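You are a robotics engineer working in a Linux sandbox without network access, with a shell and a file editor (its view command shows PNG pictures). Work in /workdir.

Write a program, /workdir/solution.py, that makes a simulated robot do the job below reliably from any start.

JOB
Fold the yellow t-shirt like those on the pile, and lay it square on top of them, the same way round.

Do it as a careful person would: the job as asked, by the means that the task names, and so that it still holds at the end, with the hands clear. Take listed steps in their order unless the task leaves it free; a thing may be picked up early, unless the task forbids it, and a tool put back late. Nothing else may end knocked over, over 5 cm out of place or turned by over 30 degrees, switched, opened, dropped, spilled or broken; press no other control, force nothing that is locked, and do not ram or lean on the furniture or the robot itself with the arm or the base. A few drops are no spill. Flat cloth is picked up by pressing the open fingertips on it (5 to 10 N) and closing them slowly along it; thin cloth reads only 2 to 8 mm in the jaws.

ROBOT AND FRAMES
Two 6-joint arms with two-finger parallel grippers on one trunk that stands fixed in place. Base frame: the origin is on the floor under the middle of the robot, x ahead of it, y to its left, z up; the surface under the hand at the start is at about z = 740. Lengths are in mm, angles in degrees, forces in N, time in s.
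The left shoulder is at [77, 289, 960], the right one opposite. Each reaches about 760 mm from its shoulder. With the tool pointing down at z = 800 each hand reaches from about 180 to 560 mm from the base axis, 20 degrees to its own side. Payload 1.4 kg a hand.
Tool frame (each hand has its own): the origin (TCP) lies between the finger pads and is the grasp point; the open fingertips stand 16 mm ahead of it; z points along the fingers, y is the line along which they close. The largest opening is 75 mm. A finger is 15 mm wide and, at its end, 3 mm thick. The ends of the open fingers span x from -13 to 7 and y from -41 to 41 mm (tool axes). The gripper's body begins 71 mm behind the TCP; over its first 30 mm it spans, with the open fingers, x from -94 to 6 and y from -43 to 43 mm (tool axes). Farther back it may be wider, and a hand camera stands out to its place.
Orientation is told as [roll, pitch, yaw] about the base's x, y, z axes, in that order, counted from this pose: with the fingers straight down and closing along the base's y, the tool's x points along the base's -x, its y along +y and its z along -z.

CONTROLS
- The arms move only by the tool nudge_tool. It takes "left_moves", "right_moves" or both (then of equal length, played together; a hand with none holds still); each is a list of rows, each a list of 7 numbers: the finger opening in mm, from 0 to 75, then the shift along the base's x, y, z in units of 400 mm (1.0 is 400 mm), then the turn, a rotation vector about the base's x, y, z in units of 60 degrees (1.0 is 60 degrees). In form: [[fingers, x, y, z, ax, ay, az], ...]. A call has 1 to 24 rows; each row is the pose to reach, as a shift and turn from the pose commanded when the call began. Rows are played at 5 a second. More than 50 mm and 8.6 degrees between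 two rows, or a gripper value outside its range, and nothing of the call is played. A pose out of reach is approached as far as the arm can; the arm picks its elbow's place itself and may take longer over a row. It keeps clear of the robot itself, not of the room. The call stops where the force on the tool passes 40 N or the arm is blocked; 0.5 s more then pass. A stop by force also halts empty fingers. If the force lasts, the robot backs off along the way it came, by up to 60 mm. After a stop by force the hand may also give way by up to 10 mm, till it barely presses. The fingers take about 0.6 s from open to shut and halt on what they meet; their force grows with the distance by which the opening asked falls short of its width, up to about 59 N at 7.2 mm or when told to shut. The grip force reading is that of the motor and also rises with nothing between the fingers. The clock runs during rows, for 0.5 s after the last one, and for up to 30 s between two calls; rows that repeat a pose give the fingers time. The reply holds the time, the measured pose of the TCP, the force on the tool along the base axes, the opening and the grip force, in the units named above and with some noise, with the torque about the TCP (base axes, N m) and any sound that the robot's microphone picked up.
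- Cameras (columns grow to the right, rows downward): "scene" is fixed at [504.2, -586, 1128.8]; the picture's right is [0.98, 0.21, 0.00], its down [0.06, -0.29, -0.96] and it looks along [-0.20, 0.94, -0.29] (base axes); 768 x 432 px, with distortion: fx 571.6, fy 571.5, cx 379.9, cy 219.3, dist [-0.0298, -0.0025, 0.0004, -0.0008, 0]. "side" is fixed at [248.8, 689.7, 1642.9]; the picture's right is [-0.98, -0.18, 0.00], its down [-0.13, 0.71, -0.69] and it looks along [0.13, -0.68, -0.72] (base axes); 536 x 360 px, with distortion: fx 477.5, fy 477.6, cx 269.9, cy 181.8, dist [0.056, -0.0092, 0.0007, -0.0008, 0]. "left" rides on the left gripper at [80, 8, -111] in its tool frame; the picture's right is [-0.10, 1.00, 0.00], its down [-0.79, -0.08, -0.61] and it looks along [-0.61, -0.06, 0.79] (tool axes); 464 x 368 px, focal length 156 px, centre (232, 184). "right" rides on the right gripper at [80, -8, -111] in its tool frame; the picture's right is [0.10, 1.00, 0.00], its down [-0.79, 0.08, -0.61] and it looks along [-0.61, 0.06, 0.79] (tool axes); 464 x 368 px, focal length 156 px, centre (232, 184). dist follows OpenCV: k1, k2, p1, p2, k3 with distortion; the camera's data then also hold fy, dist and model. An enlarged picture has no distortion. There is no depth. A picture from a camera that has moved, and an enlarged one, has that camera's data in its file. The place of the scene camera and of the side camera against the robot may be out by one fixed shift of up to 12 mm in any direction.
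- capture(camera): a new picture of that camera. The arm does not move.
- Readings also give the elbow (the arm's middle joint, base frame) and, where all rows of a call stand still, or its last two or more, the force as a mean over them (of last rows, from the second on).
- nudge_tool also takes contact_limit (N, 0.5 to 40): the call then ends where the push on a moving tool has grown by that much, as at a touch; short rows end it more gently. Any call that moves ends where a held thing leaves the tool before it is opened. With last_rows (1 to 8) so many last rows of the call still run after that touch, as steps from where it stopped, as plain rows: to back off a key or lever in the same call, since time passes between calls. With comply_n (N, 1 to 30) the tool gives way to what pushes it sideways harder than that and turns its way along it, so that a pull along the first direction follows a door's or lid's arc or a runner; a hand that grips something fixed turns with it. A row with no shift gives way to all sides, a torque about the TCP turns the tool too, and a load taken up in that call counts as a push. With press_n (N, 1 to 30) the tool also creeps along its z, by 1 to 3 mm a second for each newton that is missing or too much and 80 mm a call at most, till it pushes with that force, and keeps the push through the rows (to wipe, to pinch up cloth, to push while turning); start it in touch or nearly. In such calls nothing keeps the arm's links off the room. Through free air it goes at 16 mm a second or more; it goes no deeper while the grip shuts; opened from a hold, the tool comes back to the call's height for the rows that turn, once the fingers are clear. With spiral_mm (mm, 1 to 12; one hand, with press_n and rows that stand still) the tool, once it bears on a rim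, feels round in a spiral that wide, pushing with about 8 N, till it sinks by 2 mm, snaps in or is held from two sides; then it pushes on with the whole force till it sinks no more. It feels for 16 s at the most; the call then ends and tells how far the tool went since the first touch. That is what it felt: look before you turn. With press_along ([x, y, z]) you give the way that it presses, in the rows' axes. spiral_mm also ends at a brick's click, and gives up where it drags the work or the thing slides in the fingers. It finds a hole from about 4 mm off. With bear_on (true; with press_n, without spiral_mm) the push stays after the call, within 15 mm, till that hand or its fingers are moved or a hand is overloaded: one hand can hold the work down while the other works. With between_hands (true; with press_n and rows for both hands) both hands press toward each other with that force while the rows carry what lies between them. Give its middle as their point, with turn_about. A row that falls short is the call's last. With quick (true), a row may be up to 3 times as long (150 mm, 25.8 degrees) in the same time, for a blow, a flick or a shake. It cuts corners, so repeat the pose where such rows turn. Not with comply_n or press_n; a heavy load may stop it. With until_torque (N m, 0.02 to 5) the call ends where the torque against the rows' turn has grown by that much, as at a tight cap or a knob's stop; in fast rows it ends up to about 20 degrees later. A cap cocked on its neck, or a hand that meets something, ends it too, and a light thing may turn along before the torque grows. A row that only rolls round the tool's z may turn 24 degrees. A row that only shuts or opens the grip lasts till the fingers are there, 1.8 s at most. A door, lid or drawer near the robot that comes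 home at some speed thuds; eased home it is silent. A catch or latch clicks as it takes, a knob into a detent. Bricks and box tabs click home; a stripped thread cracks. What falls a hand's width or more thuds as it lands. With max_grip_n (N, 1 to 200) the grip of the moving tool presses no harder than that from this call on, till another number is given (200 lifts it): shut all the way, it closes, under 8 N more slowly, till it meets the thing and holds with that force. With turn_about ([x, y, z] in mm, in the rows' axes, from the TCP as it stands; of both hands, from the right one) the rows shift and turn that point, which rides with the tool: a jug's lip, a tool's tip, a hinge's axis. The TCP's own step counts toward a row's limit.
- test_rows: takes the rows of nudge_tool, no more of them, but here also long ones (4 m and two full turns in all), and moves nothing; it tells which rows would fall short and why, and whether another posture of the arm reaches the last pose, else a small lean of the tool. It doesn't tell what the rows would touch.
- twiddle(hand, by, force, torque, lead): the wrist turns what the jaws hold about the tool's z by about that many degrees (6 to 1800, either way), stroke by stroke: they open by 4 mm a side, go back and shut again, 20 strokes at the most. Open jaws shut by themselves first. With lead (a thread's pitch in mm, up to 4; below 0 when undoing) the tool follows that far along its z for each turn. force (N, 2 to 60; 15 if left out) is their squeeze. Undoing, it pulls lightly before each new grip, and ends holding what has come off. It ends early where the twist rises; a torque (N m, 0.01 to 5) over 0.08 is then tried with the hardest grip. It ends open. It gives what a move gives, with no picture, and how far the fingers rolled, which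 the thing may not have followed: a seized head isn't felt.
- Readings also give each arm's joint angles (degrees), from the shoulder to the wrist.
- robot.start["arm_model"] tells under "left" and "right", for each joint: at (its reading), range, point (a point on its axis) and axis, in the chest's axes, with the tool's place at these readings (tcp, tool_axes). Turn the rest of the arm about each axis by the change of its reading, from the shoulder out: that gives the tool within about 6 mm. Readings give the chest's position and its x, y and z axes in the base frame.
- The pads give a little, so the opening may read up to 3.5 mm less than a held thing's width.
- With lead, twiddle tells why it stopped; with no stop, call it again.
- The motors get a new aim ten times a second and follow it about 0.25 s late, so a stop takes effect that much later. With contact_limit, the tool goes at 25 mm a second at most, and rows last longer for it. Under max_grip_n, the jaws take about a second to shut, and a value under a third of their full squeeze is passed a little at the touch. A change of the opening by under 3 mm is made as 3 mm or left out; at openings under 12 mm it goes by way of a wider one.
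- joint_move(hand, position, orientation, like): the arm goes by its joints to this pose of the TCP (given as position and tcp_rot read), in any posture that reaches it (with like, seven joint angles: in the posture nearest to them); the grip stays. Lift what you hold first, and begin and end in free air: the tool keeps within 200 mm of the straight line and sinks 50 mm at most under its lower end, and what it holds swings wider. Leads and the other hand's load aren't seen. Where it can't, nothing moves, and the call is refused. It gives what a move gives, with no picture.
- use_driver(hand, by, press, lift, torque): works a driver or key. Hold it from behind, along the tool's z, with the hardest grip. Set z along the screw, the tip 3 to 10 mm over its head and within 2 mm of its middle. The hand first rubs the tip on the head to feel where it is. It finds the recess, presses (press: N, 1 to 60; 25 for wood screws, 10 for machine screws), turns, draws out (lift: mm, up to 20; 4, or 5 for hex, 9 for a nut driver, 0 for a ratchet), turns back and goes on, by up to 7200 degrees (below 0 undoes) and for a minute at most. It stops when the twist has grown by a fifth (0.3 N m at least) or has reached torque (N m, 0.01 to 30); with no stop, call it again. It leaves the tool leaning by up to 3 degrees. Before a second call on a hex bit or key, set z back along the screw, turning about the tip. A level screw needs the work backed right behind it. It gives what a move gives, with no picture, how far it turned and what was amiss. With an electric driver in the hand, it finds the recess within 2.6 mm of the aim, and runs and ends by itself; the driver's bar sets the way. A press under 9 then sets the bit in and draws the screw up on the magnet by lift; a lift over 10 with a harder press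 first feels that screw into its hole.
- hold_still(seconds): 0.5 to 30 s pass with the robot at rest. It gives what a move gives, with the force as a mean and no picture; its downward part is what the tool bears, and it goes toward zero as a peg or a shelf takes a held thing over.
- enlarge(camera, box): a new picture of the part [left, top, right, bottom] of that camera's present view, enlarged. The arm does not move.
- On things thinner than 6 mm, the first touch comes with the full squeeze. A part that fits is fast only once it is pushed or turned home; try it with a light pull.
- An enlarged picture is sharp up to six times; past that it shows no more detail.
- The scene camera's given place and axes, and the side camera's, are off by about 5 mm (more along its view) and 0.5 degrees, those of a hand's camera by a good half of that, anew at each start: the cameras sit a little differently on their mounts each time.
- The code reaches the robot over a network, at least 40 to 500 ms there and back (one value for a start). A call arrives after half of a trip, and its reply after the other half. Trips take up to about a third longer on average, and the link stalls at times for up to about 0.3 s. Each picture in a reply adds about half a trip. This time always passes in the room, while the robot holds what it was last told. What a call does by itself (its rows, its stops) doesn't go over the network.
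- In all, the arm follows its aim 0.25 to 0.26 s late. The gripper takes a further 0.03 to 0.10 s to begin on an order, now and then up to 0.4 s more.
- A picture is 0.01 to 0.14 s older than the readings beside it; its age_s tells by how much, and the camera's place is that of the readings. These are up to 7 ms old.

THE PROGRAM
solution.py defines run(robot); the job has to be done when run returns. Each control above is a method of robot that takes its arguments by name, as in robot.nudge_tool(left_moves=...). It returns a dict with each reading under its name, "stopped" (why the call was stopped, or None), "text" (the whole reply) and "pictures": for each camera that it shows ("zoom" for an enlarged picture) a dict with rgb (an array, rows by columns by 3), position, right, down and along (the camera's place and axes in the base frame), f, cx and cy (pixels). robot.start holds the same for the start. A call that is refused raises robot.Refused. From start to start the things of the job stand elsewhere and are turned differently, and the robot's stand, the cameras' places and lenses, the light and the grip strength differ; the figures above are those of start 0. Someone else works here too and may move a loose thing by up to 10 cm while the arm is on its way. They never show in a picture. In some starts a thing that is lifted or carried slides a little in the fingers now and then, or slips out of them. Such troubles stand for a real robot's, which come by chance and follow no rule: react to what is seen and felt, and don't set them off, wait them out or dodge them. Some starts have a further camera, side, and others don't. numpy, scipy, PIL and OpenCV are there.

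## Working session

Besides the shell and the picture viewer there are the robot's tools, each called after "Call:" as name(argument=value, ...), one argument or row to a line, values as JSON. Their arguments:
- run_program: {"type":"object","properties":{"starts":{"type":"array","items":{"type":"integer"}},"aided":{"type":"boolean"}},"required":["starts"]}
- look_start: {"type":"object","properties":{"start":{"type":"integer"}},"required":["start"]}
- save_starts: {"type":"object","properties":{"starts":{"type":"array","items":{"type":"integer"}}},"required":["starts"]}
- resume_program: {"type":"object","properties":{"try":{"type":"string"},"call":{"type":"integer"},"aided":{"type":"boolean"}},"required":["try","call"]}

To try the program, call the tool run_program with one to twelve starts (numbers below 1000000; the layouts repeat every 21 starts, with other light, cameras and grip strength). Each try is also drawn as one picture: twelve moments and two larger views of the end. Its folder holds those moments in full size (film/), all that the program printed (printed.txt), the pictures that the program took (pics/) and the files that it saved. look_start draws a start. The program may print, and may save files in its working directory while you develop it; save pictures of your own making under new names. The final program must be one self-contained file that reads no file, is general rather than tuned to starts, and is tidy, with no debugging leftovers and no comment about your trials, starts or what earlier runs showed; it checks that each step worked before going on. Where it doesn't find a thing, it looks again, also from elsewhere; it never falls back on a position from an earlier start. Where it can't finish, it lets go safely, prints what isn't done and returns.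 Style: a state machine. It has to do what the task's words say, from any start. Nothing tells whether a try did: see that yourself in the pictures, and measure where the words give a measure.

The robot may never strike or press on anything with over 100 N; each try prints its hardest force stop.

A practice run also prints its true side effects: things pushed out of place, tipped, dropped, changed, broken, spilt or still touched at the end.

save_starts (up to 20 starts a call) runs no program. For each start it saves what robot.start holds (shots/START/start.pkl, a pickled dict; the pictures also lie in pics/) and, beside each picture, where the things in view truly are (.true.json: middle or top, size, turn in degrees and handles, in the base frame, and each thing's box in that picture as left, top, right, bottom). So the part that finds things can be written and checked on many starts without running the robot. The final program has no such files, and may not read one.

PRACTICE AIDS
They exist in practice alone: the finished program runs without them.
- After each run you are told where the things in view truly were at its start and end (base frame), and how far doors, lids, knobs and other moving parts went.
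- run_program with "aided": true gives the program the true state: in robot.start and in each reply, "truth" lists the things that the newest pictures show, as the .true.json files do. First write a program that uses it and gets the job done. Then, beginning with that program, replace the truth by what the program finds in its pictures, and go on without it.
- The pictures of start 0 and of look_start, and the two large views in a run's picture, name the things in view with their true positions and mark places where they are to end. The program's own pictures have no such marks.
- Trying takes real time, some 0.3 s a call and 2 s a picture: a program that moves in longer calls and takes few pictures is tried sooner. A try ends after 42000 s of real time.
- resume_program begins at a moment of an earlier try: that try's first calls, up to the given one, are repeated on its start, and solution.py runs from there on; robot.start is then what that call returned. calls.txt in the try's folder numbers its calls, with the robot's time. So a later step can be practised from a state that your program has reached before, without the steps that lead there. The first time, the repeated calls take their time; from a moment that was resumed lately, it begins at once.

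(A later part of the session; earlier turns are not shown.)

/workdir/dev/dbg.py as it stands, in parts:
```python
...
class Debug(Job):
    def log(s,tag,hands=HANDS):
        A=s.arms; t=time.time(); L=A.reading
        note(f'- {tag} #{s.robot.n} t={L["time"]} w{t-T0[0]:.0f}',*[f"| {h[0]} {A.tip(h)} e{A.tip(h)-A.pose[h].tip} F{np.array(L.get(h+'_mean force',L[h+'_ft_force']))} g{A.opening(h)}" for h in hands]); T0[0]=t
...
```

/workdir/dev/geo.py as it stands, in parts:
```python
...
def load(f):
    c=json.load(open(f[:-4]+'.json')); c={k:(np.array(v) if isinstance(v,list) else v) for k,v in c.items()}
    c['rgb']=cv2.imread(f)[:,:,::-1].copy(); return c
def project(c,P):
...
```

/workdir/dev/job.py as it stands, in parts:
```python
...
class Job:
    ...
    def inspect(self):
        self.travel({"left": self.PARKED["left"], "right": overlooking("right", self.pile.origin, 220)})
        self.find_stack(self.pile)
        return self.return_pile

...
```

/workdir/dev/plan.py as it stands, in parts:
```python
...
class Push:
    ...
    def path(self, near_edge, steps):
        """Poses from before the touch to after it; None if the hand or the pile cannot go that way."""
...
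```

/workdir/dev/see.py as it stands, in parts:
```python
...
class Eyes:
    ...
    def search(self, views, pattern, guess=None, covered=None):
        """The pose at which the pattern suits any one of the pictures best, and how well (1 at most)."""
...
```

```bash
cd /workdir; for s in 0 1 2 3 4 5 7 9 11 15 16 20; do echo "#### $s"; grep -E "^\(|^ON|^END|STOP|FAILED|^push|see pile|see halved" runs/014_start$s/log.txt | cut -c1-330; done
```

```text
#### 0
(125, 0, -92, 85, 160, -73)
see pile #17 (463 -402 27) 0.91 1.00 moved (-3 6 -1) true (-7 0 -4) (-4 -2 -2)
see pile #24 (422 -207 -12) 0.91 1.00 moved (6 -5 20) true (-1 -4 -4) (1 -5 -1)
see pile #31 (404 -206 -57) 0.91 0.99 moved (-1 -18 10) true (-4 -3 -3) (0 -3 -1)
see pile #38 (411 -202 -62) 0.90 0.98 moved (-2 -9 5) true (-5 -4 -3) (-2 -3 -1)
see halved shirt #40 (472 172 -51) 0.81 0.93 moved (-11 -10 1) corners [  74.  170.   64. -126.    5. -166.   -1.  204.] neck [107.   2.] top 768.0
see pile #63 (408 -202 -63) 0.66 0.61 moved (-1 -3 -0) true (-4 -1 -2) (-1 -0 -0) corners [ 69. -27.  55. -38.  15.  36.  22. -35.] neck [100.  13.] top 826.0
ON (407 -202 -63) [ 70. -26.  56. -38.  15.  36.  23. -34.] neck [100.  14.] centre [-13.  -3.] 799.0 top 826.0
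push 0/90/24 0.0s
see pile #72 (467 -275 -45) 0.69 0.77 moved (1 -3 -6) true (-8 -4 -3) (-4 -7 -1) corners [ 66. -35.  51. -45.  12.  30.  18. -42.] neck [96.  5.] top 826.0
push 90/20/8 0.0s
see pile #79 (482 -257 -36) 0.67 0.81 moved (0 4 1) true (-8 -10 -7) (-5 -9 -2) corners [ 63. -38.  49. -48.  11.  27.  16. -43.] neck [96.  2.] top 826.0
push 270/150/64 0.0s
see pile #85 (463 -390 25) 0.80 0.63 moved (-1 18 -3) true (-7 -15 -2) (-9 -9 2) corners [ 63. -31.  49. -43.   5.  28.  16. -41.] neck [91. 11.] top 826.0
END (459 -402 27) (-4 2 0) (array([ 71., -25.,  57., -37.,  15.,  36.,  23., -33.]), array([100.,  16.]), 826.0)
#### 1
(140, 0, -92, 85, 175, -73)
see pile #17 (483 -463 23) 0.88 1.00 moved (1 -4 -5) true (-4 9 -4) (-3 4 -1)
see pile #25 (425 -210 -31) 0.93 1.00 moved (11 -1 23) true (-7 4 -3) (-1 -2 -1)
see pile #32 (407 -208 -58) 0.89 1.00 moved (2 -15 9) true (-7 -1 -3) (-3 -2 -1)
see halved shirt #34 (474 172 -54) 0.79 0.81 moved (-9 -9 -2) corners [  72.  171.   72. -157.    0. -171.   13.  195.] neck [116.  -1.] top 768.0
see pile #57 (412 -219 -59) 0.75 0.68 moved (12 -2 -1) true (-20 0 -2) (-15 -0 -0) corners [ 53. -12.  57. -16.  -9.  46.  19.   5.] neck [104.  -4.] top 835.0
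ON (404 -206 -59) [ 68. -12.  72. -15.   6.  47.  34.   5.] neck [120.  -3.] centre [-4.  3.] 798.0 top 835.0
push 0/170/8 0.5s
see pile #66 (516 -367 -52) 0.74 0.58 moved (23 -7 -2) true (-30 -1 -2) (-26 -2 -0) corners [ 41. -14.  46. -18. -21.  45.   7.   3.] neck [93. -6.] top 835.0
push 315/30/8 0.3s
see pile #72 None 0.73 0.48
see pile #74 (522 -409 -42) 0.75 0.50 moved (14 -3 2) true (-24 3 -0) (-20 0 1) corners [ 48. -11.  52. -15. -15.  47.  14.   6.] neck [100.  -2.] top 834.0
push 270/100/48 0.3s
STOP 77 ["right joints allow a turn about the tool's z of: [170.0, -60.0]", 'stops so far: 1, the hardest at 40 N', 'stopped in row 10 (right hand): the force on the tool passed its limit at 40 N (the readings are from after the stop); the commanded pose is now the measured one'] ('right', [529.1, -322.4, 769.5], [-10.0, -1.0, 2
FAILED Halted('stopped in row 10 (right hand): the force on the tool passed its limit at 40 N (the readings are from after the stop); the commanded pose is now the measured one') ['go:927', 'return_pile:880', 'move:260', 'play:287']
END (508 -396 -41) (50 52 -64) (array([ 67., -12.,  71., -16.,   5.,  46.,  34.,   5.]), array([120.,  -3.]), 834.0)
#### 2
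(155, 0, -92, 85, 190, -73)
see pile #17 (337 -362 24) 0.89 1.00 moved (-4 -9 -4) true (-3 5 -2) (-1 2 -0)
see pile #24 (407 -212 -3) 0.90 1.00 moved (-6 -17 25) true (0 -7 -3) (2 -5 0)
see pile #31 (403 -204 -58) 0.91 0.99 moved (-3 -17 9) true (-1 -2 -2) (3 -3 -0)
see pile #38 (410 -204 -61) 0.88 0.99 moved (-1 -11 6) true (-3 -4 -2) (2 -3 -0)
see halved shirt #40 (481 171 -50) 0.81 0.75 moved (-4 -3 2) corners [  67.  174.   69. -143.   -4. -192.   24.  183.] neck [117.  -4.] top 770.0
see pile #63 (406 -206 -62) 0.77 0.75 moved (-0 -4 -1) true (-3 0 -1) (2 1 1) corners [ 33.  11.  64. -25.  13.  30. -12. -31.] neck [100.   8.] top 822.0
ON (408 -207 -61) [ 31.   9.  62. -27.  12.  29. -15. -32.] neck [98.  5.] centre [-23.   7.] 792.0 top 822.0
push 270/170/80 0.0s
see pile #71 (326 -366 21) 0.77 0.79 moved (-23 4 2) true (9 -5 -6) (7 -12 -4) corners [ 39.  -5.  66. -43.  20.  17. -10. -42.] neck [105. -13.] top 822.0
END (337 -375 17) (-5 -12 -7) (array([ 31.,   9.,  61., -27.,  11.,  30., -16., -31.]), array([98.,  6.]), 822.0)
#### 3
(125, 40, -92, 100, 160, -73)
see pile #17 (378 -322 20) 0.92 1.00 moved (-6 2 0) true (0 5 -4) (0 -1 -1)
see pile #24 (412 -203 -15) 0.89 1.00 moved (-6 -5 2) true (-1 -6 -3) (2 -9 -1)
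see pile #31 (406 -203 -60) 0.87 0.99 moved (-2 -14 7) true (0 -5 -1) (4 -5 -1)
see halved shirt #33 (482 174 -48) 0.82 0.84 moved (-6 -1 4) corners [  74.  166.   78. -143.   -1. -178.    9.  178.] neck [122.  -3.] top 767.0
see pile #56 (401 -200 -61) 0.68 0.65 moved (-5 -3 -1) true (5 -2 -0) (9 -2 -0) corners [ 31. -24.  78. -38.  46.  44. -27. -56.] neck [104.  10.] top 825.0
ON (404 -209 -61) [ 22. -22.  70. -35.  37.  46. -36. -54.] neck [95. 13.] centre [-28.   4.] 794.0 top 825.0
push 180/20/8 0.1s
see pile #64 (395 -186 -57) 0.67 0.69 moved (-0 1 -5) true (7 -4 -2) (8 -2 -0) corners [ 31. -23.  79. -38.  46.  44. -28. -56.] neck [104.  10.] top 825.0
push 315/140/48 0.1s
see pile #70 (397 -322 -7) 0.74 0.58 moved (-28 -4 2) true (10 -20 -14) (10 -21 -12) corners [ 28. -46.  72. -69.  55.  18. -36. -66.] neck [106. -26.] top 823.0
push 270/80/16 0.0s
see pile #76 (383 -385 20) 0.77 0.63 moved (-12 19 11) true (17 -21 -16) (11 -25 -14) corners [ 28. -51.  71. -75.  59.  12. -37. -68.] neck [108. -34.] top 823.0
push 90/60/0 0.0s
STOP 78 ["right joints allow a turn about the tool's z of: [80.0, -150.0]", 'stops so far: 1, the hardest at 40 N', 'stopped in row 4 (right hand): the force on the tool passed its limit at 40 N (the readings are from after the stop); the commanded pose is now the measured one'] ('right', [425.0, -506.7, 793.9], [0.4, -0.9, -0.3
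FAILED Halted('stopped in row 4 (right hand): the force on the tool passed its limit at 40 N (the readings are from after the stop); the commanded pose is now the measured one') ['go:927', 'return_pile:879', 'move:260', 'play:287']
END (402 -405 6) (-6 -86 -14) (array([ 23., -21.,  71., -34.,  38.,  47., -36., -54.]), array([96., 15.]), 823.0)
#### 4
(140, 40, -92, 100, 175, -73)
see pile #17 (367 -296 33) 0.92 1.00 moved (1 1 -3) true (-8 -0 -2) (-3 -2 0)
see pile #24 (402 -212 12) 0.89 1.00 moved (-19 -11 10) true (1 5 -3) (1 -3 0)
see pile #31 (396 -192 -32) 0.94 1.00 moved (-16 -19 35) true (-4 1 -2) (2 -5 0)
see pile #38 (402 -200 -56) 0.91 1.00 moved (-7 -16 11) true (-3 -3 -2) (3 -3 0)
see pile #45 (408 -200 -59) 0.93 0.98 moved (-5 -11 8) true (-4 -3 -2) (2 -3 0)
see halved shirt #47 (475 170 -54) 0.82 0.79 moved (-7 -9 -2) corners [  49.  162.   42. -129.    4. -154.  -13.  185.] neck [108.   7.] top 771.0
see pile #70 (405 -197 -60) 0.72 0.70 moved (-4 -1 -1) true (-0 -2 -1) (6 -2 1) corners [ 48. -11.  44. -40.  40.  12.  -4. -12.] neck [109.  14.] top 824.0
ON (406 -203 -59) [ 42.  -9.  37. -39.  35.  14. -10.  -9.] neck [103.  15.] centre [-16.   5.] 797.0 top 824.0
push 180/60/24 0.0s
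see pile #78 (382 -157 -46) 0.71 0.61 moved (13 7 -11) true (-9 -2 0) (-6 -4 4) corners [ 36. -10.  34. -39.  28.  14. -15. -13.] neck [96. 19.] top 824.0
push 270/150/72 0.0s
see pile #84 (349 -298 16) 0.78 0.57 moved (-3 9 -10) true (-6 -10 6) (-7 -11 8) corners [ 36. -14.  36. -43.  25.   8. -16. -21.] neck [93. 18.] top 822.0
push 90/120/-16 0.0s
see pile #90 (334 -175 -1) 0.74 0.67 moved (2 5 -1) true (1 -10 3) (-2 -12 5) corners [ 40. -18.  37. -47.  31.   5. -12. -21.] neck [99. 10.] top 822.0
push 270/130/32 0.0s
see pile #96 (347 -282 29) 0.79 0.60 moved (-9 27 -2) true (3 -28 -2) (4 -25 -1) corners [ 45. -34.  40. -64.  38. -11.  -7. -33.] neck [107. -12.] top 822.0
END (362 -302 28) (-7 -2 -5) (array([ 42.,  -9.,  38., -38.,  34.,  15., -10.,  -8.]), array([103.,  15.]), 822.0)
#### 5
(155, 40, -92, 100, 190, -73)
see pile #17 (560 -379 -17) 0.86 0.97 moved (8 -0 3) true (-10 -1 -3) (-7 -6 -1)
see pile #24 (440 -211 -42) 0.91 0.99 moved (18 14 25) true (1 -8 -2) (7 -12 1)
see pile #31 (415 -209 -64) 0.89 1.00 moved (7 -9 3) true (5 -6 -2) (8 -8 0)
see halved shirt #33 (491 169 -49) 0.83 0.84 moved (4 3 3) corners [  83.  166.   67. -156.    2. -182.   -3.  189.] neck [115.  -1.] top 773.0
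see pile #56 (408 -206 -66) 0.67 0.56 moved (-6 -4 -1) true (11 -2 -0) (14 -3 2) corners [ 25.  -7.  61.  -9.  24.  31. -18. -26.] neck [95. 14.] top 828.0
ON (411 -220 -64) [ 10.  -4.  47.  -7.  11.  34. -33. -22.] neck [82. 15.] centre [-41.  17.] 795.0 top 828.0
push 0/210/8 1.7s
see pile #65 (520 -387 -51) 0.66 0.53 moved (-4 4 5) true (1 -12 -6) (6 -16 -6) corners [ 15. -21.  52. -27.  20.  16. -29. -34.] neck [89. -8.] top 827.0
push 90/50/24 0.0s
see pile #71 (559 -327 -22) 0.59 0.70 moved (-3 22 6) true (8 -17 -4) (13 -23 -4) corners [ 23. -27.  59. -32.  26.  11. -22. -42.] neck [ 96. -13.] top 827.0
push 315/50/0 0.1s
see pile #77 (587 -340 -13) 0.58 0.55 moved (-4 33 9) true (0 -31 -11) (3 -36 -10) corners [ 13. -41.  48. -49.  20.  -3. -33. -51.] neck [ 86. -35.] top 827.0
push 315/30/-8 0.6s
see pile #83 (599 -359 -25) 0.55 0.57 moved (-5 7 -4) true (1 -23 -2) (7 -28 -2) corners [ 17. -31.  53. -36.  18.   7. -27. -48.] neck [ 88. -14.] top 827.0
push None 0.3s
FAILED TypeError('cannot unpack non-iterable NoneType object') ['go:927', 'return_pile:877']
END (593 -387 -27) (34 2 -10) (array([ 10.,  -3.,  47.,  -5.,  10.,  35., -33., -21.]), array([81., 18.]), 827.0)
#### 7
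(140, 20, -92, 115, 160, -73)
see pile #17 (426 -315 -27) 0.90 1.00 moved (-9 4 1) true (-1 6 -3) (5 -1 -0)
see pile #24 (422 -213 -50) 0.88 0.99 moved (12 -5 9) true (-4 2 -3) (2 0 0)
see pile #31 (415 -212 -59) 0.91 1.00 moved (9 -10 8) true (-5 2 -2) (-0 2 0)
see halved shirt #33 (472 174 -53) 0.80 0.77 moved (-12 -9 -1) corners [  70.  172.   58. -151.    3. -162.    4.  192.] neck [117.   3.] top 764.0
see pile #56 (413 -226 -61) 0.79 0.82 moved (12 -8 -2) true (-17 10 0) (-12 10 2) corners [ 49.  -0.  56. -29.  16.  50. -10. -26.] neck [104.  13.] top 830.0
ON (416 -211 -59) [ 61. -12.  66. -41.  30.  39.   1. -36.] neck [116.  -1.] centre [-9. -2.] 795.0 top 830.0
push 315/100/32 0.0s
see pile #64 (400 -329 -39) 0.84 0.88 moved (-8 -23 -12) true (-13 11 -0) (-8 6 2) corners [ 54.  -4.  59. -32.  21.  47.  -7. -29.] neck [108.  10.] top 830.0
push 90/30/8 0.0s
see pile #70 (410 -316 -32) 0.84 0.85 moved (-0 -14 -1) true (-13 10 -0) (-8 6 2) corners [ 54.  -5.  58. -33.  21.  46.  -7. -29.] neck [107.   7.] top 830.0
END (406 -307 -30) (-21 -2 -3) (array([ 61., -12.,  65., -41.,  30.,  39.,  -1., -35.]), array([115.,  -2.]), 830.0)
#### 9
(155, 20, -92, 115, 175, -73)
see pile #17 (424 -307 5) 0.88 1.00 moved (-8 3 1) true (3 4 -4) (2 -1 -1)
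see pile #24 (421 -213 -11) 0.91 1.00 moved (7 -12 15) true (1 -3 -3) (3 -2 -1)
see pile #31 (399 -207 -54) 0.88 1.00 moved (-2 -22 13) true (-4 1 -3) (1 -0 -1)
see pile #38 (407 -205 -63) 0.88 0.99 moved (-0 -14 4) true (-4 0 -3) (-1 -0 -1)
see halved shirt #40 (481 172 -52) 0.82 1.00 moved (-5 -3 -0) corners [  61.  167.   43. -144.   -5. -173.  -19.  185.] neck [103.  10.] top 772.0
see pile #63 (404 -207 -64) 0.77 0.63 moved (0 -4 -1) true (-5 4 -2) (-2 3 -0) corners [ 59.  27.  49. -41.  25.  36.  14.  -8.] neck [103.  17.] top 816.0
ON (406 -204 -64) [ 61.  24.  51. -44.  26.  33.  16. -11.] neck [105.  14.] centre [-12.  16.] 793.0 top 816.0
push 315/140/48 0.0s
see pile #71 (417 -342 -26) 0.79 0.80 moved (-5 0 -12) true (-7 -5 0) (-3 -12 2) corners [ 57.  14.  50. -54.  21.  22.  14. -23.] neck [102.   6.] top 815.0
push 90/50/24 0.0s
see pile #77 (431 -287 -2) 0.80 0.85 moved (2 7 1) true (-3 -16 -0) (-1 -16 2) corners [ 58.  10.  52. -57.  24.  19.  15. -26.] neck [104.   2.] top 815.0
END (430 -303 0) (6 4 -5) (array([ 60.,  24.,  51., -43.,  26.,  34.,  15., -11.]), array([105.,  14.]), 815.0)
#### 11
(125, 20, -92, 115, 190, -73)
see pile #17 (541 -254 12) 0.86 0.99 moved (2 1 -0) true (-2 7 -3) (-3 -2 0)
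see pile #24 (450 -208 -2) 0.86 0.99 moved (30 6 25) true (1 -4 -2) (3 -4 -0)
see pile #31 (408 -208 -56) 0.87 0.98 moved (2 -14 11) true (-3 -4 -2) (2 -5 0)
see pile #38 (410 -207 -58) 0.91 0.98 moved (2 -12 9) true (-2 -4 -2) (2 -4 0)
see halved shirt #40 (486 173 -47) 0.79 0.74 moved (-2 2 5) corners [  47.  156.   30. -145.    4. -162.    5.  174.] neck [116.   6.] top 765.0
see pile #63 None 0.62 0.42
see pile #65 (407 -206 -59) 0.62 0.55 moved (-2 -2 -0) true (0 -2 -1) (5 -3 1) corners [-38.  18. -37.  48.  28.  37. -31.  -8.] neck [94. 19.] top 824.0
ON (407 -211 -58) [-42.  22. -41.  51.  24.  40. -36.  -5.] neck [90. 21.] centre [-46.  31.] 793.0 top 824.0
push 0/150/8 0.9s
see pile #73 (497 -340 -51) 0.62 0.53 moved (9 -8 -1) true (-9 -2 -3) (-4 -4 -1) corners [-46.  19. -45.  47.  21.  36. -39.  -8.] neck [87. 16.] top 824.0
push 90/100/48 0.1s
see pile #80 (531 -224 6) 0.58 0.52 moved (-14 27 9) true (6 -33 -13) (7 -29 -10) corners [-31.   2. -26.  30.  37.   9. -29. -26.] neck [100. -19.] top 824.0
push 270/30/8 0.0s
see pile #86 (534 -241 11) 0.64 0.58 moved (2 12 -3) true (12 -27 -7) (9 -30 -3) corners [-32.  -4. -30.  24.  35.  11. -26. -32.] neck [100. -10.] top 824.0
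END (549 -269 8) (5 -16 -4) (array([-42.,  24., -42.,  52.,  24.,  42., -35.,  -4.]), array([90., 25.]), 824.0)
#### 15
(155, 0, -92, 70, 175, -73)
see pile #17 (485 -489 22) 0.88 1.00 moved (8 5 2) true (-2 3 -3) (-2 -1 -1)
see pile #25 (426 -213 -39) 0.93 1.00 moved (14 -0 24) true (-3 4 -3) (3 0 0)
see pile #32 (413 -209 -62) 0.89 0.99 moved (6 -10 5) true (-5 3 -2) (-1 2 0)
see halved shirt #34 (486 177 -51) 0.83 0.94 moved (-6 4 1) corners [  71.  159.   47. -133.   -6. -171.   -4.  194.] neck [102.   1.] top 768.0
see pile #57 (398 -212 -62) 0.73 0.57 moved (-4 -14 1) true (-1 17 -2) (3 16 -0) corners [ 56. -32.  53. -31.  18.  22. -11. -11.] neck [101.  13.] top 822.0
ON (414 -207 -62) [ 53. -47.  50. -47.  14.   6. -14. -26.] neck [97. -2.] centre [-16. -14.] 797.0 top 822.0
push 315/160/56 1.1s
STOP 62 ["right joints allow a turn about the tool's z of: [160.0, -80.0]", 'stops so far: 1, the hardest at 40 N', 'stopped in row 3 (right hand): the force on the tool passed its limit at 40 N (the readings are from after the stop); the commanded pose is now the measured one'] ('right', [445.8, -53.3, 762.0], [-7.9, -6.2, 1.2]
FAILED Halted('stopped in row 3 (right hand): the force on the tool passed its limit at 40 N (the readings are from after the stop); the commanded pose is now the measured one') ['go:927', 'return_pile:880', 'move:260', 'play:287']
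END (414 -207 -62) (39 288 -84) (array([ 53., -47.,  50., -47.,  14.,   6., -14., -26.]), array([97., -2.]), 822.0)
#### 16
(140, 20, -92, 100, 175, -85)
see pile #17 (349 -315 -30) 0.90 1.00 moved (-5 -2 -2) true (-8 1 -2) (-2 -5 -0)
see pile #24 (408 -204 -59) 0.87 1.00 moved (-1 -13 8) true (-4 -8 -3) (1 -8 -1)
see halved shirt #26 (481 164 -53) 0.84 0.95 moved (1 -7 -1) corners [  64.  165.   54. -162.   -8. -169.  -14.  183.] neck [100.  -0.] top 767.0
see pile #49 (405 -204 -63) 0.80 0.67 moved (-2 -2 -4) true (-2 -6 1) (3 -6 3) corners [ 68.  -3.  61. -29.  10.  44.  33. -20.] neck [96. -1.] top 823.0
ON (401 -209 -60) [ 65.  -1.  57. -26.  10.  50.  29. -16.] neck [94.  0.] centre [-21.   8.] 796.0 top 823.0
push 315/70/0 0.0s
see pile #57 (395 -264 -65) 0.78 0.70 moved (-5 7 -6) true (-1 -8 4) (3 -9 6) corners [ 68.  -2.  62. -27.   8.  42.  33. -19.] neck [96.  2.] top 823.0
push 270/70/32 0.0s
see pile #63 (341 -303 -36) 0.81 0.74 moved (-5 5 -4) true (-3 -5 -2) (1 -10 0) corners [ 67.  -9.  59. -35.  11.  40.  31. -24.] neck [96. -8.] top 823.0
END (336 -312 -36) (-13 -3 -6) (array([ 65.,   0.,  57., -25.,  10.,  49.,  29., -15.]), array([95.,  1.]), 823.0)
#### 20
(155, 40, -84, 100, 175, -73)
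see pile #17 (443 -389 -5) 0.90 1.00 moved (-2 5 -1) true (-1 -1 -2) (1 0 -0)
see pile #24 (409 -222 -46) 0.91 1.00 moved (13 -20 13) true (0 -2 -2) (5 -2 0)
see pile #31 (413 -214 -61) 0.90 0.99 moved (10 -12 6) true (-1 -2 -1) (2 -0 1)
see halved shirt #33 (484 183 -52) 0.82 0.80 moved (-12 6 0) corners [  80.  154.   79. -159.    5. -186.    4.  182.] neck [120.  -1.] top 764.0
see pile #56 (414 -224 -58) 0.79 0.76 moved (9 -4 2) true (-10 3 -4) (-7 4 -2) corners [ 51.  -5.  73. -20.  21.  45.   0. -17.] neck [102.  -7.] top 826.0
ON (414 -216 -60) [ 58.  -8.  80. -22.  26.  41.   7. -21.] neck [108.  -8.] centre [-9. -2.] 796.0 top 826.0
push 315/180/48 0.0s
see pile #65 (431 -398 -16) 0.81 0.70 moved (-6 -7 -3) true (0 5 -3) (1 4 -1) corners [ 59.  -4.  81. -19.  28.  45.   9. -18.] neck [110.  -6.] top 825.0
END (434 -394 -17) (-8 -6 -12) (array([ 58.,  -7.,  80., -22.,  26.,  41.,   8., -22.]), array([108.,  -9.]), 825.0)
```

```bash
cd /workdir; cat dev/rw.py; cat dev/cc.py; ls runs/014_start0 runs/014_start0/pics | head -80; cat runs/014_start0/log.txt | cut -c1-260
```

```text
import sys,re,os; sys.path.insert(0,'/workdir/dev')
from geo import *
# rw.py cols x,y,heading,halfA,halfB,res[,z]  run:regex[:k] ...  rectified in a turned frame (heading points up)
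cols=int(sys.argv[1]); a=[float(x) for x in sys.argv[2].split(',')]; ox,oy,hd,ha,hb,res=a[:6]; z=a[6] if len(a)>6 else 746; ims=[]
u=np.array([np.cos(np.radians(hd)),np.sin(np.radians(hd))]); v=np.array([-u[1],u[0]])
A,B=np.meshgrid(np.arange(ha,-ha,-res),np.arange(hb,-hb,-res),indexing='ij'); P=np.dstack([ox+A*u[0]+B*v[0],oy+A*u[1]+B*v[1],np.full_like(A,z)])
for s in sys.argv[3:]:
    s=s.split(':'); d=sorted(glob.glob(f'/workdir/runs/{s[0]}'))[-1]; fs=[f for f in sorted(glob.glob(d+'/pics/*.png')) if re.search(s[1],os.path.basename(f))]
    try: f=fs[int(s[2]) if len(s)>2 else -1]
    except IndexError: continue
    c=load(f); q=project(c,P).astype(np.float32)-.5
    o=cv2.remap(c['rgb'],q[...,0],q[...,1],cv2.INTER_CUBIC)[:,:,::-1]; o=np.clip(o*1.25,0,255).astype(np.uint8)
    for t in range(-300,301,50):
        for w in range(-300,301,50): cv2.circle(o,(int((hb-w)/res),int((ha-t)/res)),1 if t%100 or w%100 else 2,(255,120,0),-1)
    cv2.putText(o,os.path.basename(d)+' '+os.path.basename(f)[:-4],(4,14),0,.45,(0,0,255),1); ims.append(o)
while len(ims)%cols: ims.append(ims[0]*0)
cv2.imwrite('/workdir/dev/t.png',np.vstack([np.hstack(ims[i:i+cols]) for i in range(0,len(ims),cols)]))
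import cv2,glob,numpy as np,sys,re,os
# cc.py cols size run:sub:regex:from:to  crops round all yellow
def crop(f,w):
    im=cv2.imread(f); h=cv2.cvtColor(cv2.blur(im,(3,3)),cv2.COLOR_BGR2HSV); m=((h[...,0]>18)&(h[...,0]<36)&(h[...,1]>140)&(h[...,2]>50)).astype(np.uint8)
    k,l,st,_=cv2.connectedComponentsWithStats(cv2.morphologyEx(m,cv2.MORPH_OPEN,np.ones((3,3))))
    if k<2: return np.zeros((w,w,3),np.uint8)
    keep=np.isin(l,1+np.nonzero(st[1:,4]>.15*st[1:,4].max())[0]); ys,xs=np.nonzero(keep)
    x,y,a,b=xs.min(),ys.min(),np.ptp(xs),np.ptp(ys); r=max(a,b)*.56+10; M=np.array([[w/2/r,0,w/2-(x+a/2)*w/2/r],[0,w/2/r,w/2-(y+b/2)*w/2/r]])
    o=np.clip(cv2.warpAffine(im,M,(w,w),flags=cv2.INTER_CUBIC)*1.3,0,255).astype(np.uint8)
    cv2.putText(o,f.split('/')[-3][9:]+' '+os.path.basename(f)[:-4],(3,12),0,.42,(0,0,255),1); return o
cols,w=int(sys.argv[1]),int(sys.argv[2]); ims=[]
for a in sys.argv[3:]:
    r,sub,rx,i,j=(a.split(':')+['',''])[:5]
    fs=[f for f in sorted(glob.glob(f'/workdir/runs/{r}/{sub}/*.png')) if re.search(rx,os.path.basename(f))]
    ims+=[crop(f,w) for f in fs[int(i) if i else None:int(j) if j else None]]
while len(ims)%cols: ims.append(ims[0]*0)
cv2.imwrite('/workdir/dev/t.png',np.vstack([np.hstack(ims[i:i+cols]) for i in range(0,len(ims),cols)]))
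runs/014_start0:
calls.txt
film
film.png
log.txt
pics
printed.txt
solution.py

runs/014_start0/pics:
000_left.json
000_left.png
000_right.json
000_right.png
000_scene.json
000_scene.png
000_side.json
000_side.png
002_left.json
002_left.png
003_right.json
003_right.png
006_left.json
006_left.png
007_right.json
007_right.png
022_right.json
022_right.png
031_right.json
031_right.png
041_right.json
041_right.png
051_right.json
051_right.png
053_left.json
053_left.png
056_left.json
056_left.png
057_right.json
057_right.png
067_scene.json
067_scene.png
068_side.json
068_side.png
069_left.json
069_left.png
070_right.json
070_right.png
072_scene.json
072_scene.png
073_side.json
073_side.png
074_left.json
074_left.png
075_right.json
075_right.png
080_right.json
080_right.png
081_scene.json
081_scene.png
082_side.json
082_side.png
091_right.json
091_right.png
100_right.json
100_right.png
107_right.json
107_right.png
(125, 0, -92, 85, 160, -73)
== survey
see shirt #3 (448 70 4) 0.81 1.00 corners [-208.  170. -212. -163.  132. -255.  141.  250.] neck [224.  -3.] top 748.0 [ 0.1 -1.7 -4.5 -1.1  3.4 -1.1]
== grip_shirt
see shirt #6 (447 69 4) 0.48 0.99 moved (-1 -1 0) corners [-206.  172. -213. -160.  131. -254.  143.  250.] neck [225.  -4.] top 748.0 [ 0.  -1.6 -4.4 -1.5  3.3 -1.1]
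- pressed #8 t=15.7 w63 | l [437. 194. 740.] e[-5.  2. -6.] F[-2.  0.  8.] g40.0 | r [456. -54. 745.] e[-3.  2.  2.] F[-1.  0. 11.] g40.0
- pinched #10 t=22.6 w263 | l [438. 192. 741.] e[-3. -1. -5.] F[0. 0. 4.] g4.1 | r [458. -54. 746.] e[-1.  1.  3.] F[-8. -5.  4.] g3.3
== halve
- opening #13 t=34.3 w322 | l [518. 330. 753.] e[-2. -3.  1.] F[ 0. -1.  3.] g3.7 | r [325. 176. 755.] e[ 5. -0.  3.] F[-2. -4.  4.] g3.3
== fetch_pile
see pile #17 (463 -402 27) 0.91 1.00 moved (-3 6 -1) true (-7 0 -4) (-4 -2 -2)
== draw_pile
- pressed #20 t=48.7 w70 | r [ 464. -401.  777.] e[-1.  4. -7.] F[-1.  1.  8.] g74.7
see pile #24 (422 -207 -12) 0.91 1.00 moved (6 -5 20) true (-1 -4 -4) (1 -5 -1)
== draw_pile
- pressed #27 t=66.9 w41 | l [ 385. -133.  779.] e[-5.  3. -2.] F[-6.  6.  9.] g0.0 | r [ 459. -274.  775.] e[-1.  1. -8.] F[2. 1. 6.] g0.0
see pile #31 (404 -206 -57) 0.91 0.99 moved (-1 -18 10) true (-4 -3 -3) (0 -3 -1)
== draw_pile
- pressed #34 t=83.0 w36 | l [ 394. -127.  778.] e[-4. -0. -1.] F[ 1. -2. 11.] g0.0 | r [ 408. -282.  774.] e[ -4.  -1. -10.] F[-0.  0.  6.] g0.0
see pile #38 (411 -202 -62) 0.90 0.98 moved (-2 -9 5) true (-5 -4 -3) (-2 -3 -1)
== draw_pile
== grip_halved
see halved shirt #40 (472 172 -51) 0.81 0.93 moved (-11 -10 1) corners [  74.  170.   64. -126.    5. -166.   -1.  204.] neck [107.   2.] top 768.0
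- pressed #45 t=104.1 w107 | l [337. 189. 744.] e[-7.  1. -3.] F[-1.  0. 12.] g55.9 | r [439.  61. 746.] e[-4.  2.  2.] F[-2. -0. 11.] g55.9
- pinched #47 t=107.4 w144 | l [344. 188. 745.] e[ 0. -1. -2.] F[-2. -0.  5.] g4.4 | r [437.  60. 746.] e[-6.  1.  2.] F[-8. -4.  6.] g4.4
== fold_onto_pile
- look #50 t=120.2 w362 | l [441. -76. 941.] e[ 1.  1. -1.] F[-6.  7. -3.] g4.4 | r [ 513. -222.  937.] e[-5.  1. -5.] F[-8. -1. -4.] g4.1
- look #55 t=125.5 w181 | l [ 307. -150.  802.] e[ 6. -0.  8.] F[2. 0. 5.] g4.4 | r [ 376. -293.  793.] e[-2.  3. -1.] F[ 4.  0. -1.] g4.1
- opening #59 t=125.5 w48 | l [ 307. -150.  802.] e[ 6. -0.  8.] F[2. 0. 5.] g4.4 | r [ 376. -293.  793.] e[-2.  3. -1.] F[ 4.  0. -1.] g4.1
== inspect
pile (411 -202 -62)
see pile #63 (408 -202 -63) 0.66 0.61 moved (-1 -3 -0) true (-4 -1 -2) (-1 -0 -0) corners [ 69. -27.  55. -38.  15.  36.  22. -35.] neck [100.  13.] top 826.0
ON (407 -202 -63) [ 70. -26.  56. -38.  15.  36.  23. -34.] neck [100.  14.] centre [-13.  -3.] 799.0 top 826.0
== return_pile
push 0/90/24 0.0s
see pile #72 (467 -275 -45) 0.69 0.77 moved (1 -3 -6) true (-8 -4 -3) (-4 -7 -1) corners [ 66. -35.  51. -45.  12.  30.  18. -42.] neck [96.  5.] top 826.0
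== return_pile
push 90/20/8 0.0s
see pile #79 (482 -257 -36) 0.67 0.81 moved (0 4 1) true (-8 -10 -7) (-5 -9 -2) corners [ 63. -38.  49. -48.  11.  27.  16. -43.] neck [96.  2.] top 826.0
== return_pile
push 270/150/64 0.0s
see pile #85 (463 -390 25) 0.80 0.63 moved (-1 18 -3) true (-7 -15 -2) (-9 -9 2) corners [ 63. -31.  49. -43.   5.  28.  16. -41.] neck [91. 11.] top 826.0
== return_pile
- end #85 t=190.1 w335 | l [324. 331. 980.] e[-6.  1. -0.] F[ 3. -0.  1.] g72.5 | r [ 452. -401.  961.] e[-2.  0.  1.] F[-11.   3.  -4.] g74.7
END (459 -402 27) (-4 2 0) (array([ 71., -25.,  57., -37.,  15.,  36.,  23., -33.]), array([100.,  16.]), 826.0)
```

```bash
cd /workdir; cat > dev/insp.py <<'EOF'
import sys,re,os,glob; sys.path.insert(0,'/workdir/dev')
from geo import *
# insp.py run cols : rectified inspect picture (first right capture after the second release), with the true top slab outline
run=sys.argv[1]; cols=int(sys.argv[2]); only=[int(x) for x in sys.argv[3:]]; ims=[]
for d in sorted(glob.glob(f'/workdir/runs/{run}_start*'),key=lambda s:int(s.split('start')[-1])):
    if only and int(d.split('start')[-1]) not in only: continue
    L=open(d+'/log.txt').read()
    m=re.search(r'ON \((\S+) (\S+) (\S+)\)',L)
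    if not m: continue
    ox,oy,hd=map(float,m.groups()); n=int(re.search(r'== inspect.*?#(\d+)',L,re.S).group(1))
    caps=[]; k=0
    calls=[l for l in open(d+'/calls.txt') if 'capture' in l]
    allp=[f for f in sorted(glob.glob(d+'/pics/*.png')) if not os.path.basename(f).startswith('000')]
    nums=[int(re.match(r'\s*(\d+)',l).group(1)) for l in calls]
    f=allp[nums.index(n)] if n in nums else allp[int(np.argmin(np.abs(np.array(nums)-n)))]
    ha=hb=175; res=1; z=797
    u=np.array([np.cos(np.radians(hd)),np.sin(np.radians(hd))]); v=np.array([-u[1],u[0]])
    A,B=np.meshgrid(np.arange(ha,-ha,-res),np.arange(hb,-hb,-res),indexing='ij'); P=np.dstack([ox+A*u[0]+B*v[0],oy+A*u[1]+B*v[1],np.full_like(A,z,float)])
    c=load(f); q=project(c,P).astype(np.float32)-.5
    o=cv2.remap(c['rgb'],q[...,0],q[...,1],cv2.INTER_CUBIC)[:,:,::-1]; o=np.clip(o*1.25,0,255).astype(np.uint8).copy()
    cv2.rectangle(o,(hb-94,ha-114),(hb+94,ha+114),(255,120,0),1)
    cv2.putText(o,os.path.basename(d)[4:]+' '+L.split('\n')[0][:40],(4,14),0,.4,(0,0,255),1); ims.append(o)
while len(ims)%cols: ims.append(ims[0]*0)
cv2.imwrite('/workdir/dev/t.png',np.vstack([np.hstack(ims[i:i+cols]) for i in range(0,len(ims),cols)]))
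EOF
head -5 runs/014_start0/calls.txt | cut -c1-200; python3 dev/insp.py 014 4
```

```text
1 2.5 s nudge_tool
2 2.7 s capture
3 3.1 s capture
4 11.3 s nudge_tool
5 11.5 s capture
```

View /workdir/dev/t.png

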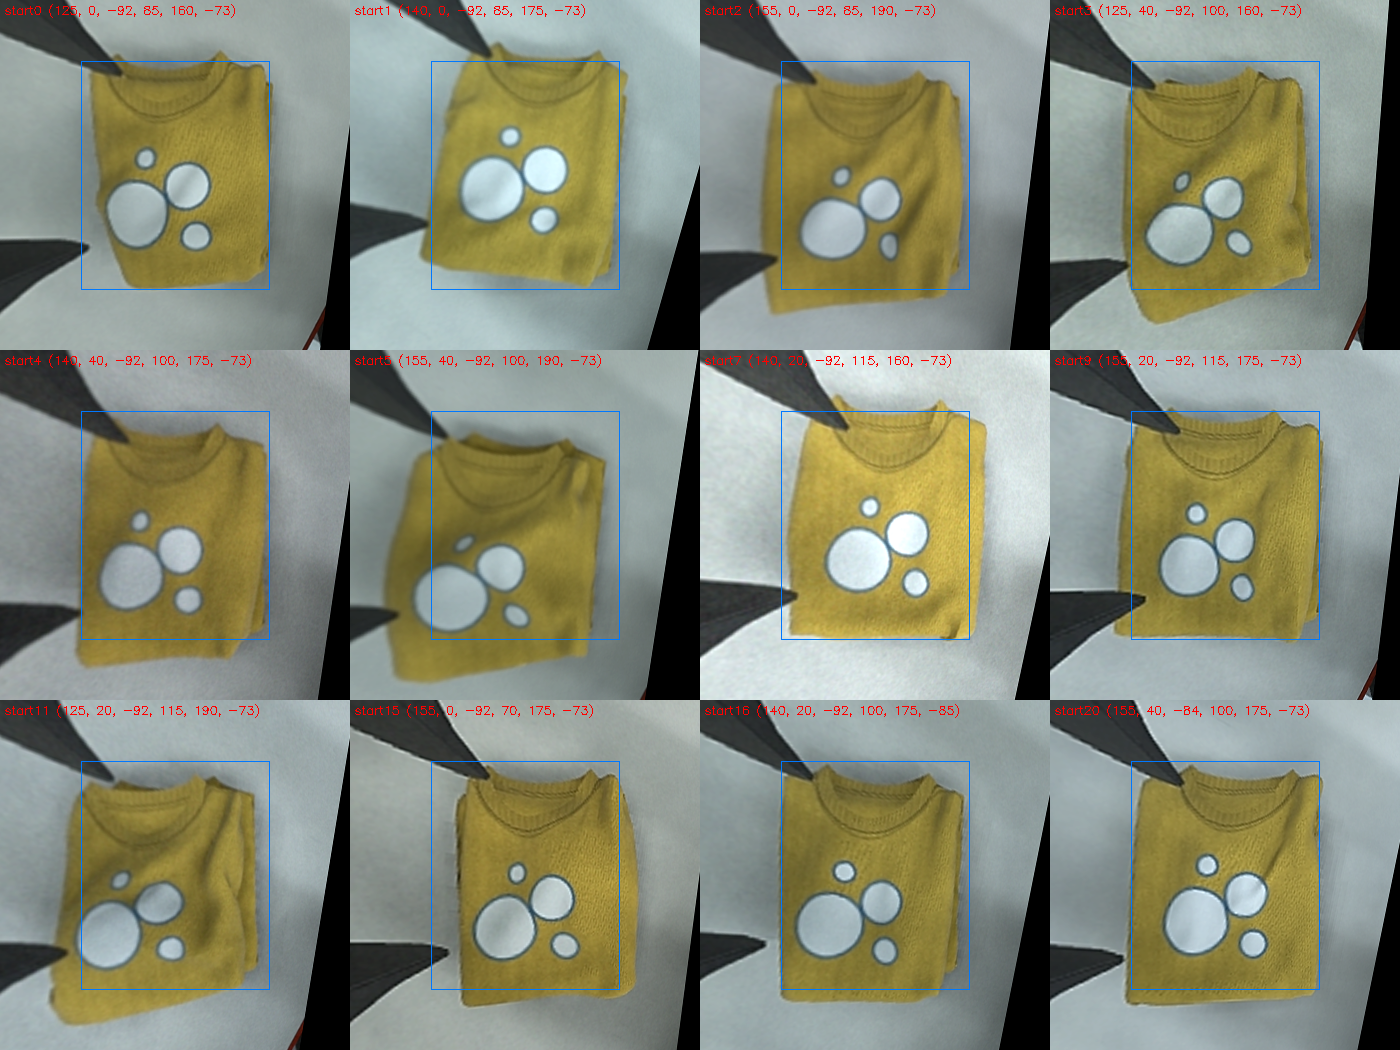

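```bash
cd /workdir; python3 dev/cc.py 4 350 014_start0:pics:scene:-1: 014_start1:pics:scene:-1: 014_start2:pics:scene:-1: 014_start3:pics:scene:-1: 014_start4:pics:scene:-1: 014_start5:pics:scene:-1: 014_start7:pics:scene:-1: 014_start9:pics:scene:-1: 014_start11:pics:scene:-1: 014_start15:pics:scene:-1: 014_start16:pics:scene:-1: 014_start20:pics:scene:-1:
```

```text
(no output)
```

View /workdir/dev/t.png

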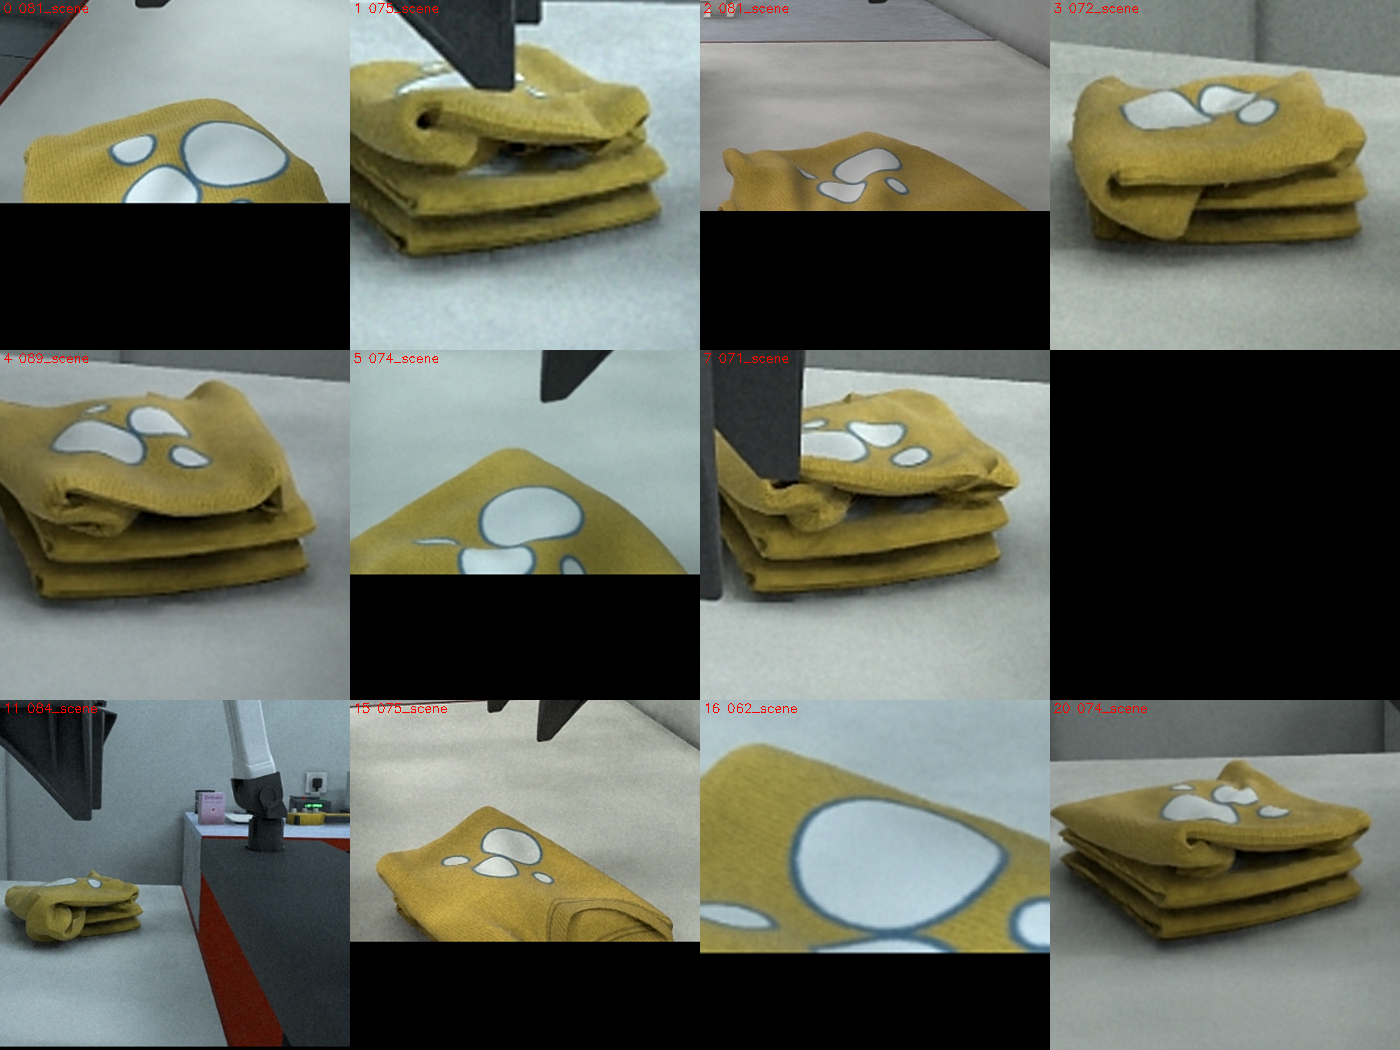

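```bash
cd /workdir; cat > dev/hv.py <<'EOF'
import sys,re,os,glob; sys.path.insert(0,'/workdir/dev')
from geo import *
# hv.py run cols [starts]: rectified picture of the halved shirt
run=sys.argv[1]; cols=int(sys.argv[2]); only=[int(x) for x in sys.argv[3:]]; ims=[]
for d in sorted(glob.glob(f'/workdir/runs/{run}_start*'),key=lambda s:int(s.split('start')[-1])):
    if only and int(d.split('start')[-1]) not in only: continue
    L=open(d+'/log.txt').read()
    m=re.search(r'see halved shirt #(\d+) \((\S+) (\S+) (\S+)\)',L)
    if not m: continue
    n,ox,oy,hd=map(float,m.groups()); n=int(n)
    calls=[l for l in open(d+'/calls.txt') if 'capture' in l]
    allp=[f for f in sorted(glob.glob(d+'/pics/*.png')) if not os.path.basename(f).startswith('000')]
    nums=[int(re.match(r'\s*(\d+)',l).group(1)) for l in calls]
    f=allp[int(np.argmin(np.abs(np.array(nums)-n)))]
    ha,hb,res,z=170,280,1.25,752
    u=np.array([np.cos(np.radians(hd)),np.sin(np.radians(hd))]); v=np.array([-u[1],u[0]])
    A,B=np.meshgrid(np.arange(ha,-ha,-res),np.arange(hb,-hb,-res),indexing='ij'); P=np.dstack([ox+A*u[0]+B*v[0],oy+A*u[1]+B*v[1],np.full_like(A,z,float)])
    c=load(f); q=project(c,P).astype(np.float32)-.5
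    o=cv2.remap(c['rgb'],q[...,0],q[...,1],cv2.INTER_CUBIC)[:,:,::-1]; o=np.clip(o*1.25,0,255).astype(np.uint8).copy()
    cv2.rectangle(o,(int((hb-94)/res),int((ha-114)/res)),(int((hb+94)/res),int((ha+114)/res)),(255,120,0),1)
    cv2.putText(o,os.path.basename(d)[4:]+' '+L.split('\n')[0][:40],(4,14),0,.4,(0,0,255),1); ims.append(o)
while len(ims)%cols: ims.append(ims[0]*0)
cv2.imwrite('/workdir/dev/t.png',np.vstack([np.hstack(ims[i:i+cols]) for i in range(0,len(ims),cols)]))
EOF
python3 dev/hv.py 014 3
```

```text
(no output)
```

View /workdir/dev/t.png

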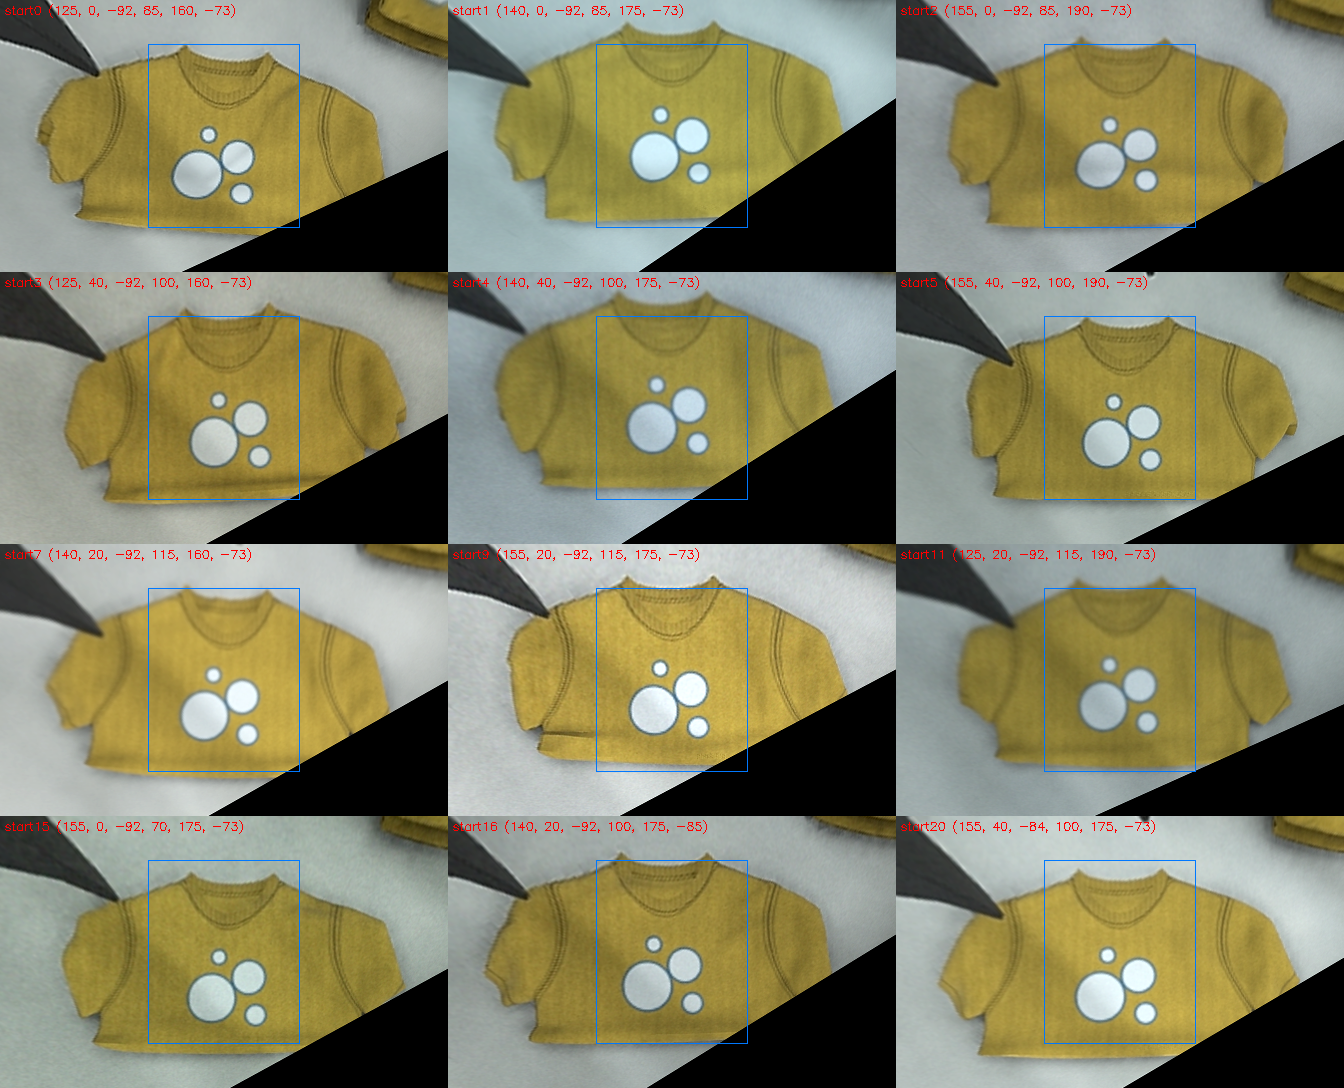

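```bash
cd /workdir; for s in 0 1 2 3 4 5 7 9 11 15 16 20; do echo $s $(ls runs/014_start$s/pics | grep -E "scene|side" | grep png | tr '\n' ' '); done; python3 dev/cc.py 6 250 $(for s in 1 3 4 7 11 20; do echo 014_start$s:pics:scene:1:4; done) $(for s in 0 2 5 9 15 16; do echo 014_start$s:pics:side:1:4; done)
```

```text
0 000_scene.png 000_side.png 067_scene.png 068_side.png 072_scene.png 073_side.png 081_scene.png 082_side.png
1 000_scene.png 000_side.png 060_scene.png 061_side.png 065_scene.png 066_side.png 075_scene.png 076_side.png
2 000_scene.png 000_side.png 067_scene.png 068_side.png 072_scene.png 073_side.png 081_scene.png 082_side.png
3 000_scene.png 000_side.png 057_scene.png 058_side.png 062_scene.png 063_side.png 072_scene.png 073_side.png
4 000_scene.png 000_side.png 075_scene.png 076_side.png 080_scene.png 081_side.png 089_scene.png 090_side.png
5 000_scene.png 000_side.png 059_scene.png 060_side.png 065_scene.png 066_side.png 074_scene.png 075_side.png
7 000_scene.png 000_side.png 057_scene.png 058_side.png 062_scene.png 063_side.png 071_scene.png 072_side.png
9 000_scene.png 000_side.png 067_scene.png 068_side.png 072_scene.png 073_side.png 081_scene.png 082_side.png
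11 000_scene.png 000_side.png 068_scene.png 069_side.png 073_scene.png 074_side.png 084_scene.png 085_side.png
15 000_scene.png 000_side.png 060_scene.png 061_side.png 065_scene.png 066_side.png 075_scene.png 076_side.png
16 000_scene.png 000_side.png 047_scene.png 048_side.png 052_scene.png 053_side.png 062_scene.png 063_side.png
20 000_scene.png 000_side.png 059_scene.png 060_side.png 065_scene.png 066_side.png 074_scene.png 075_side.png
```

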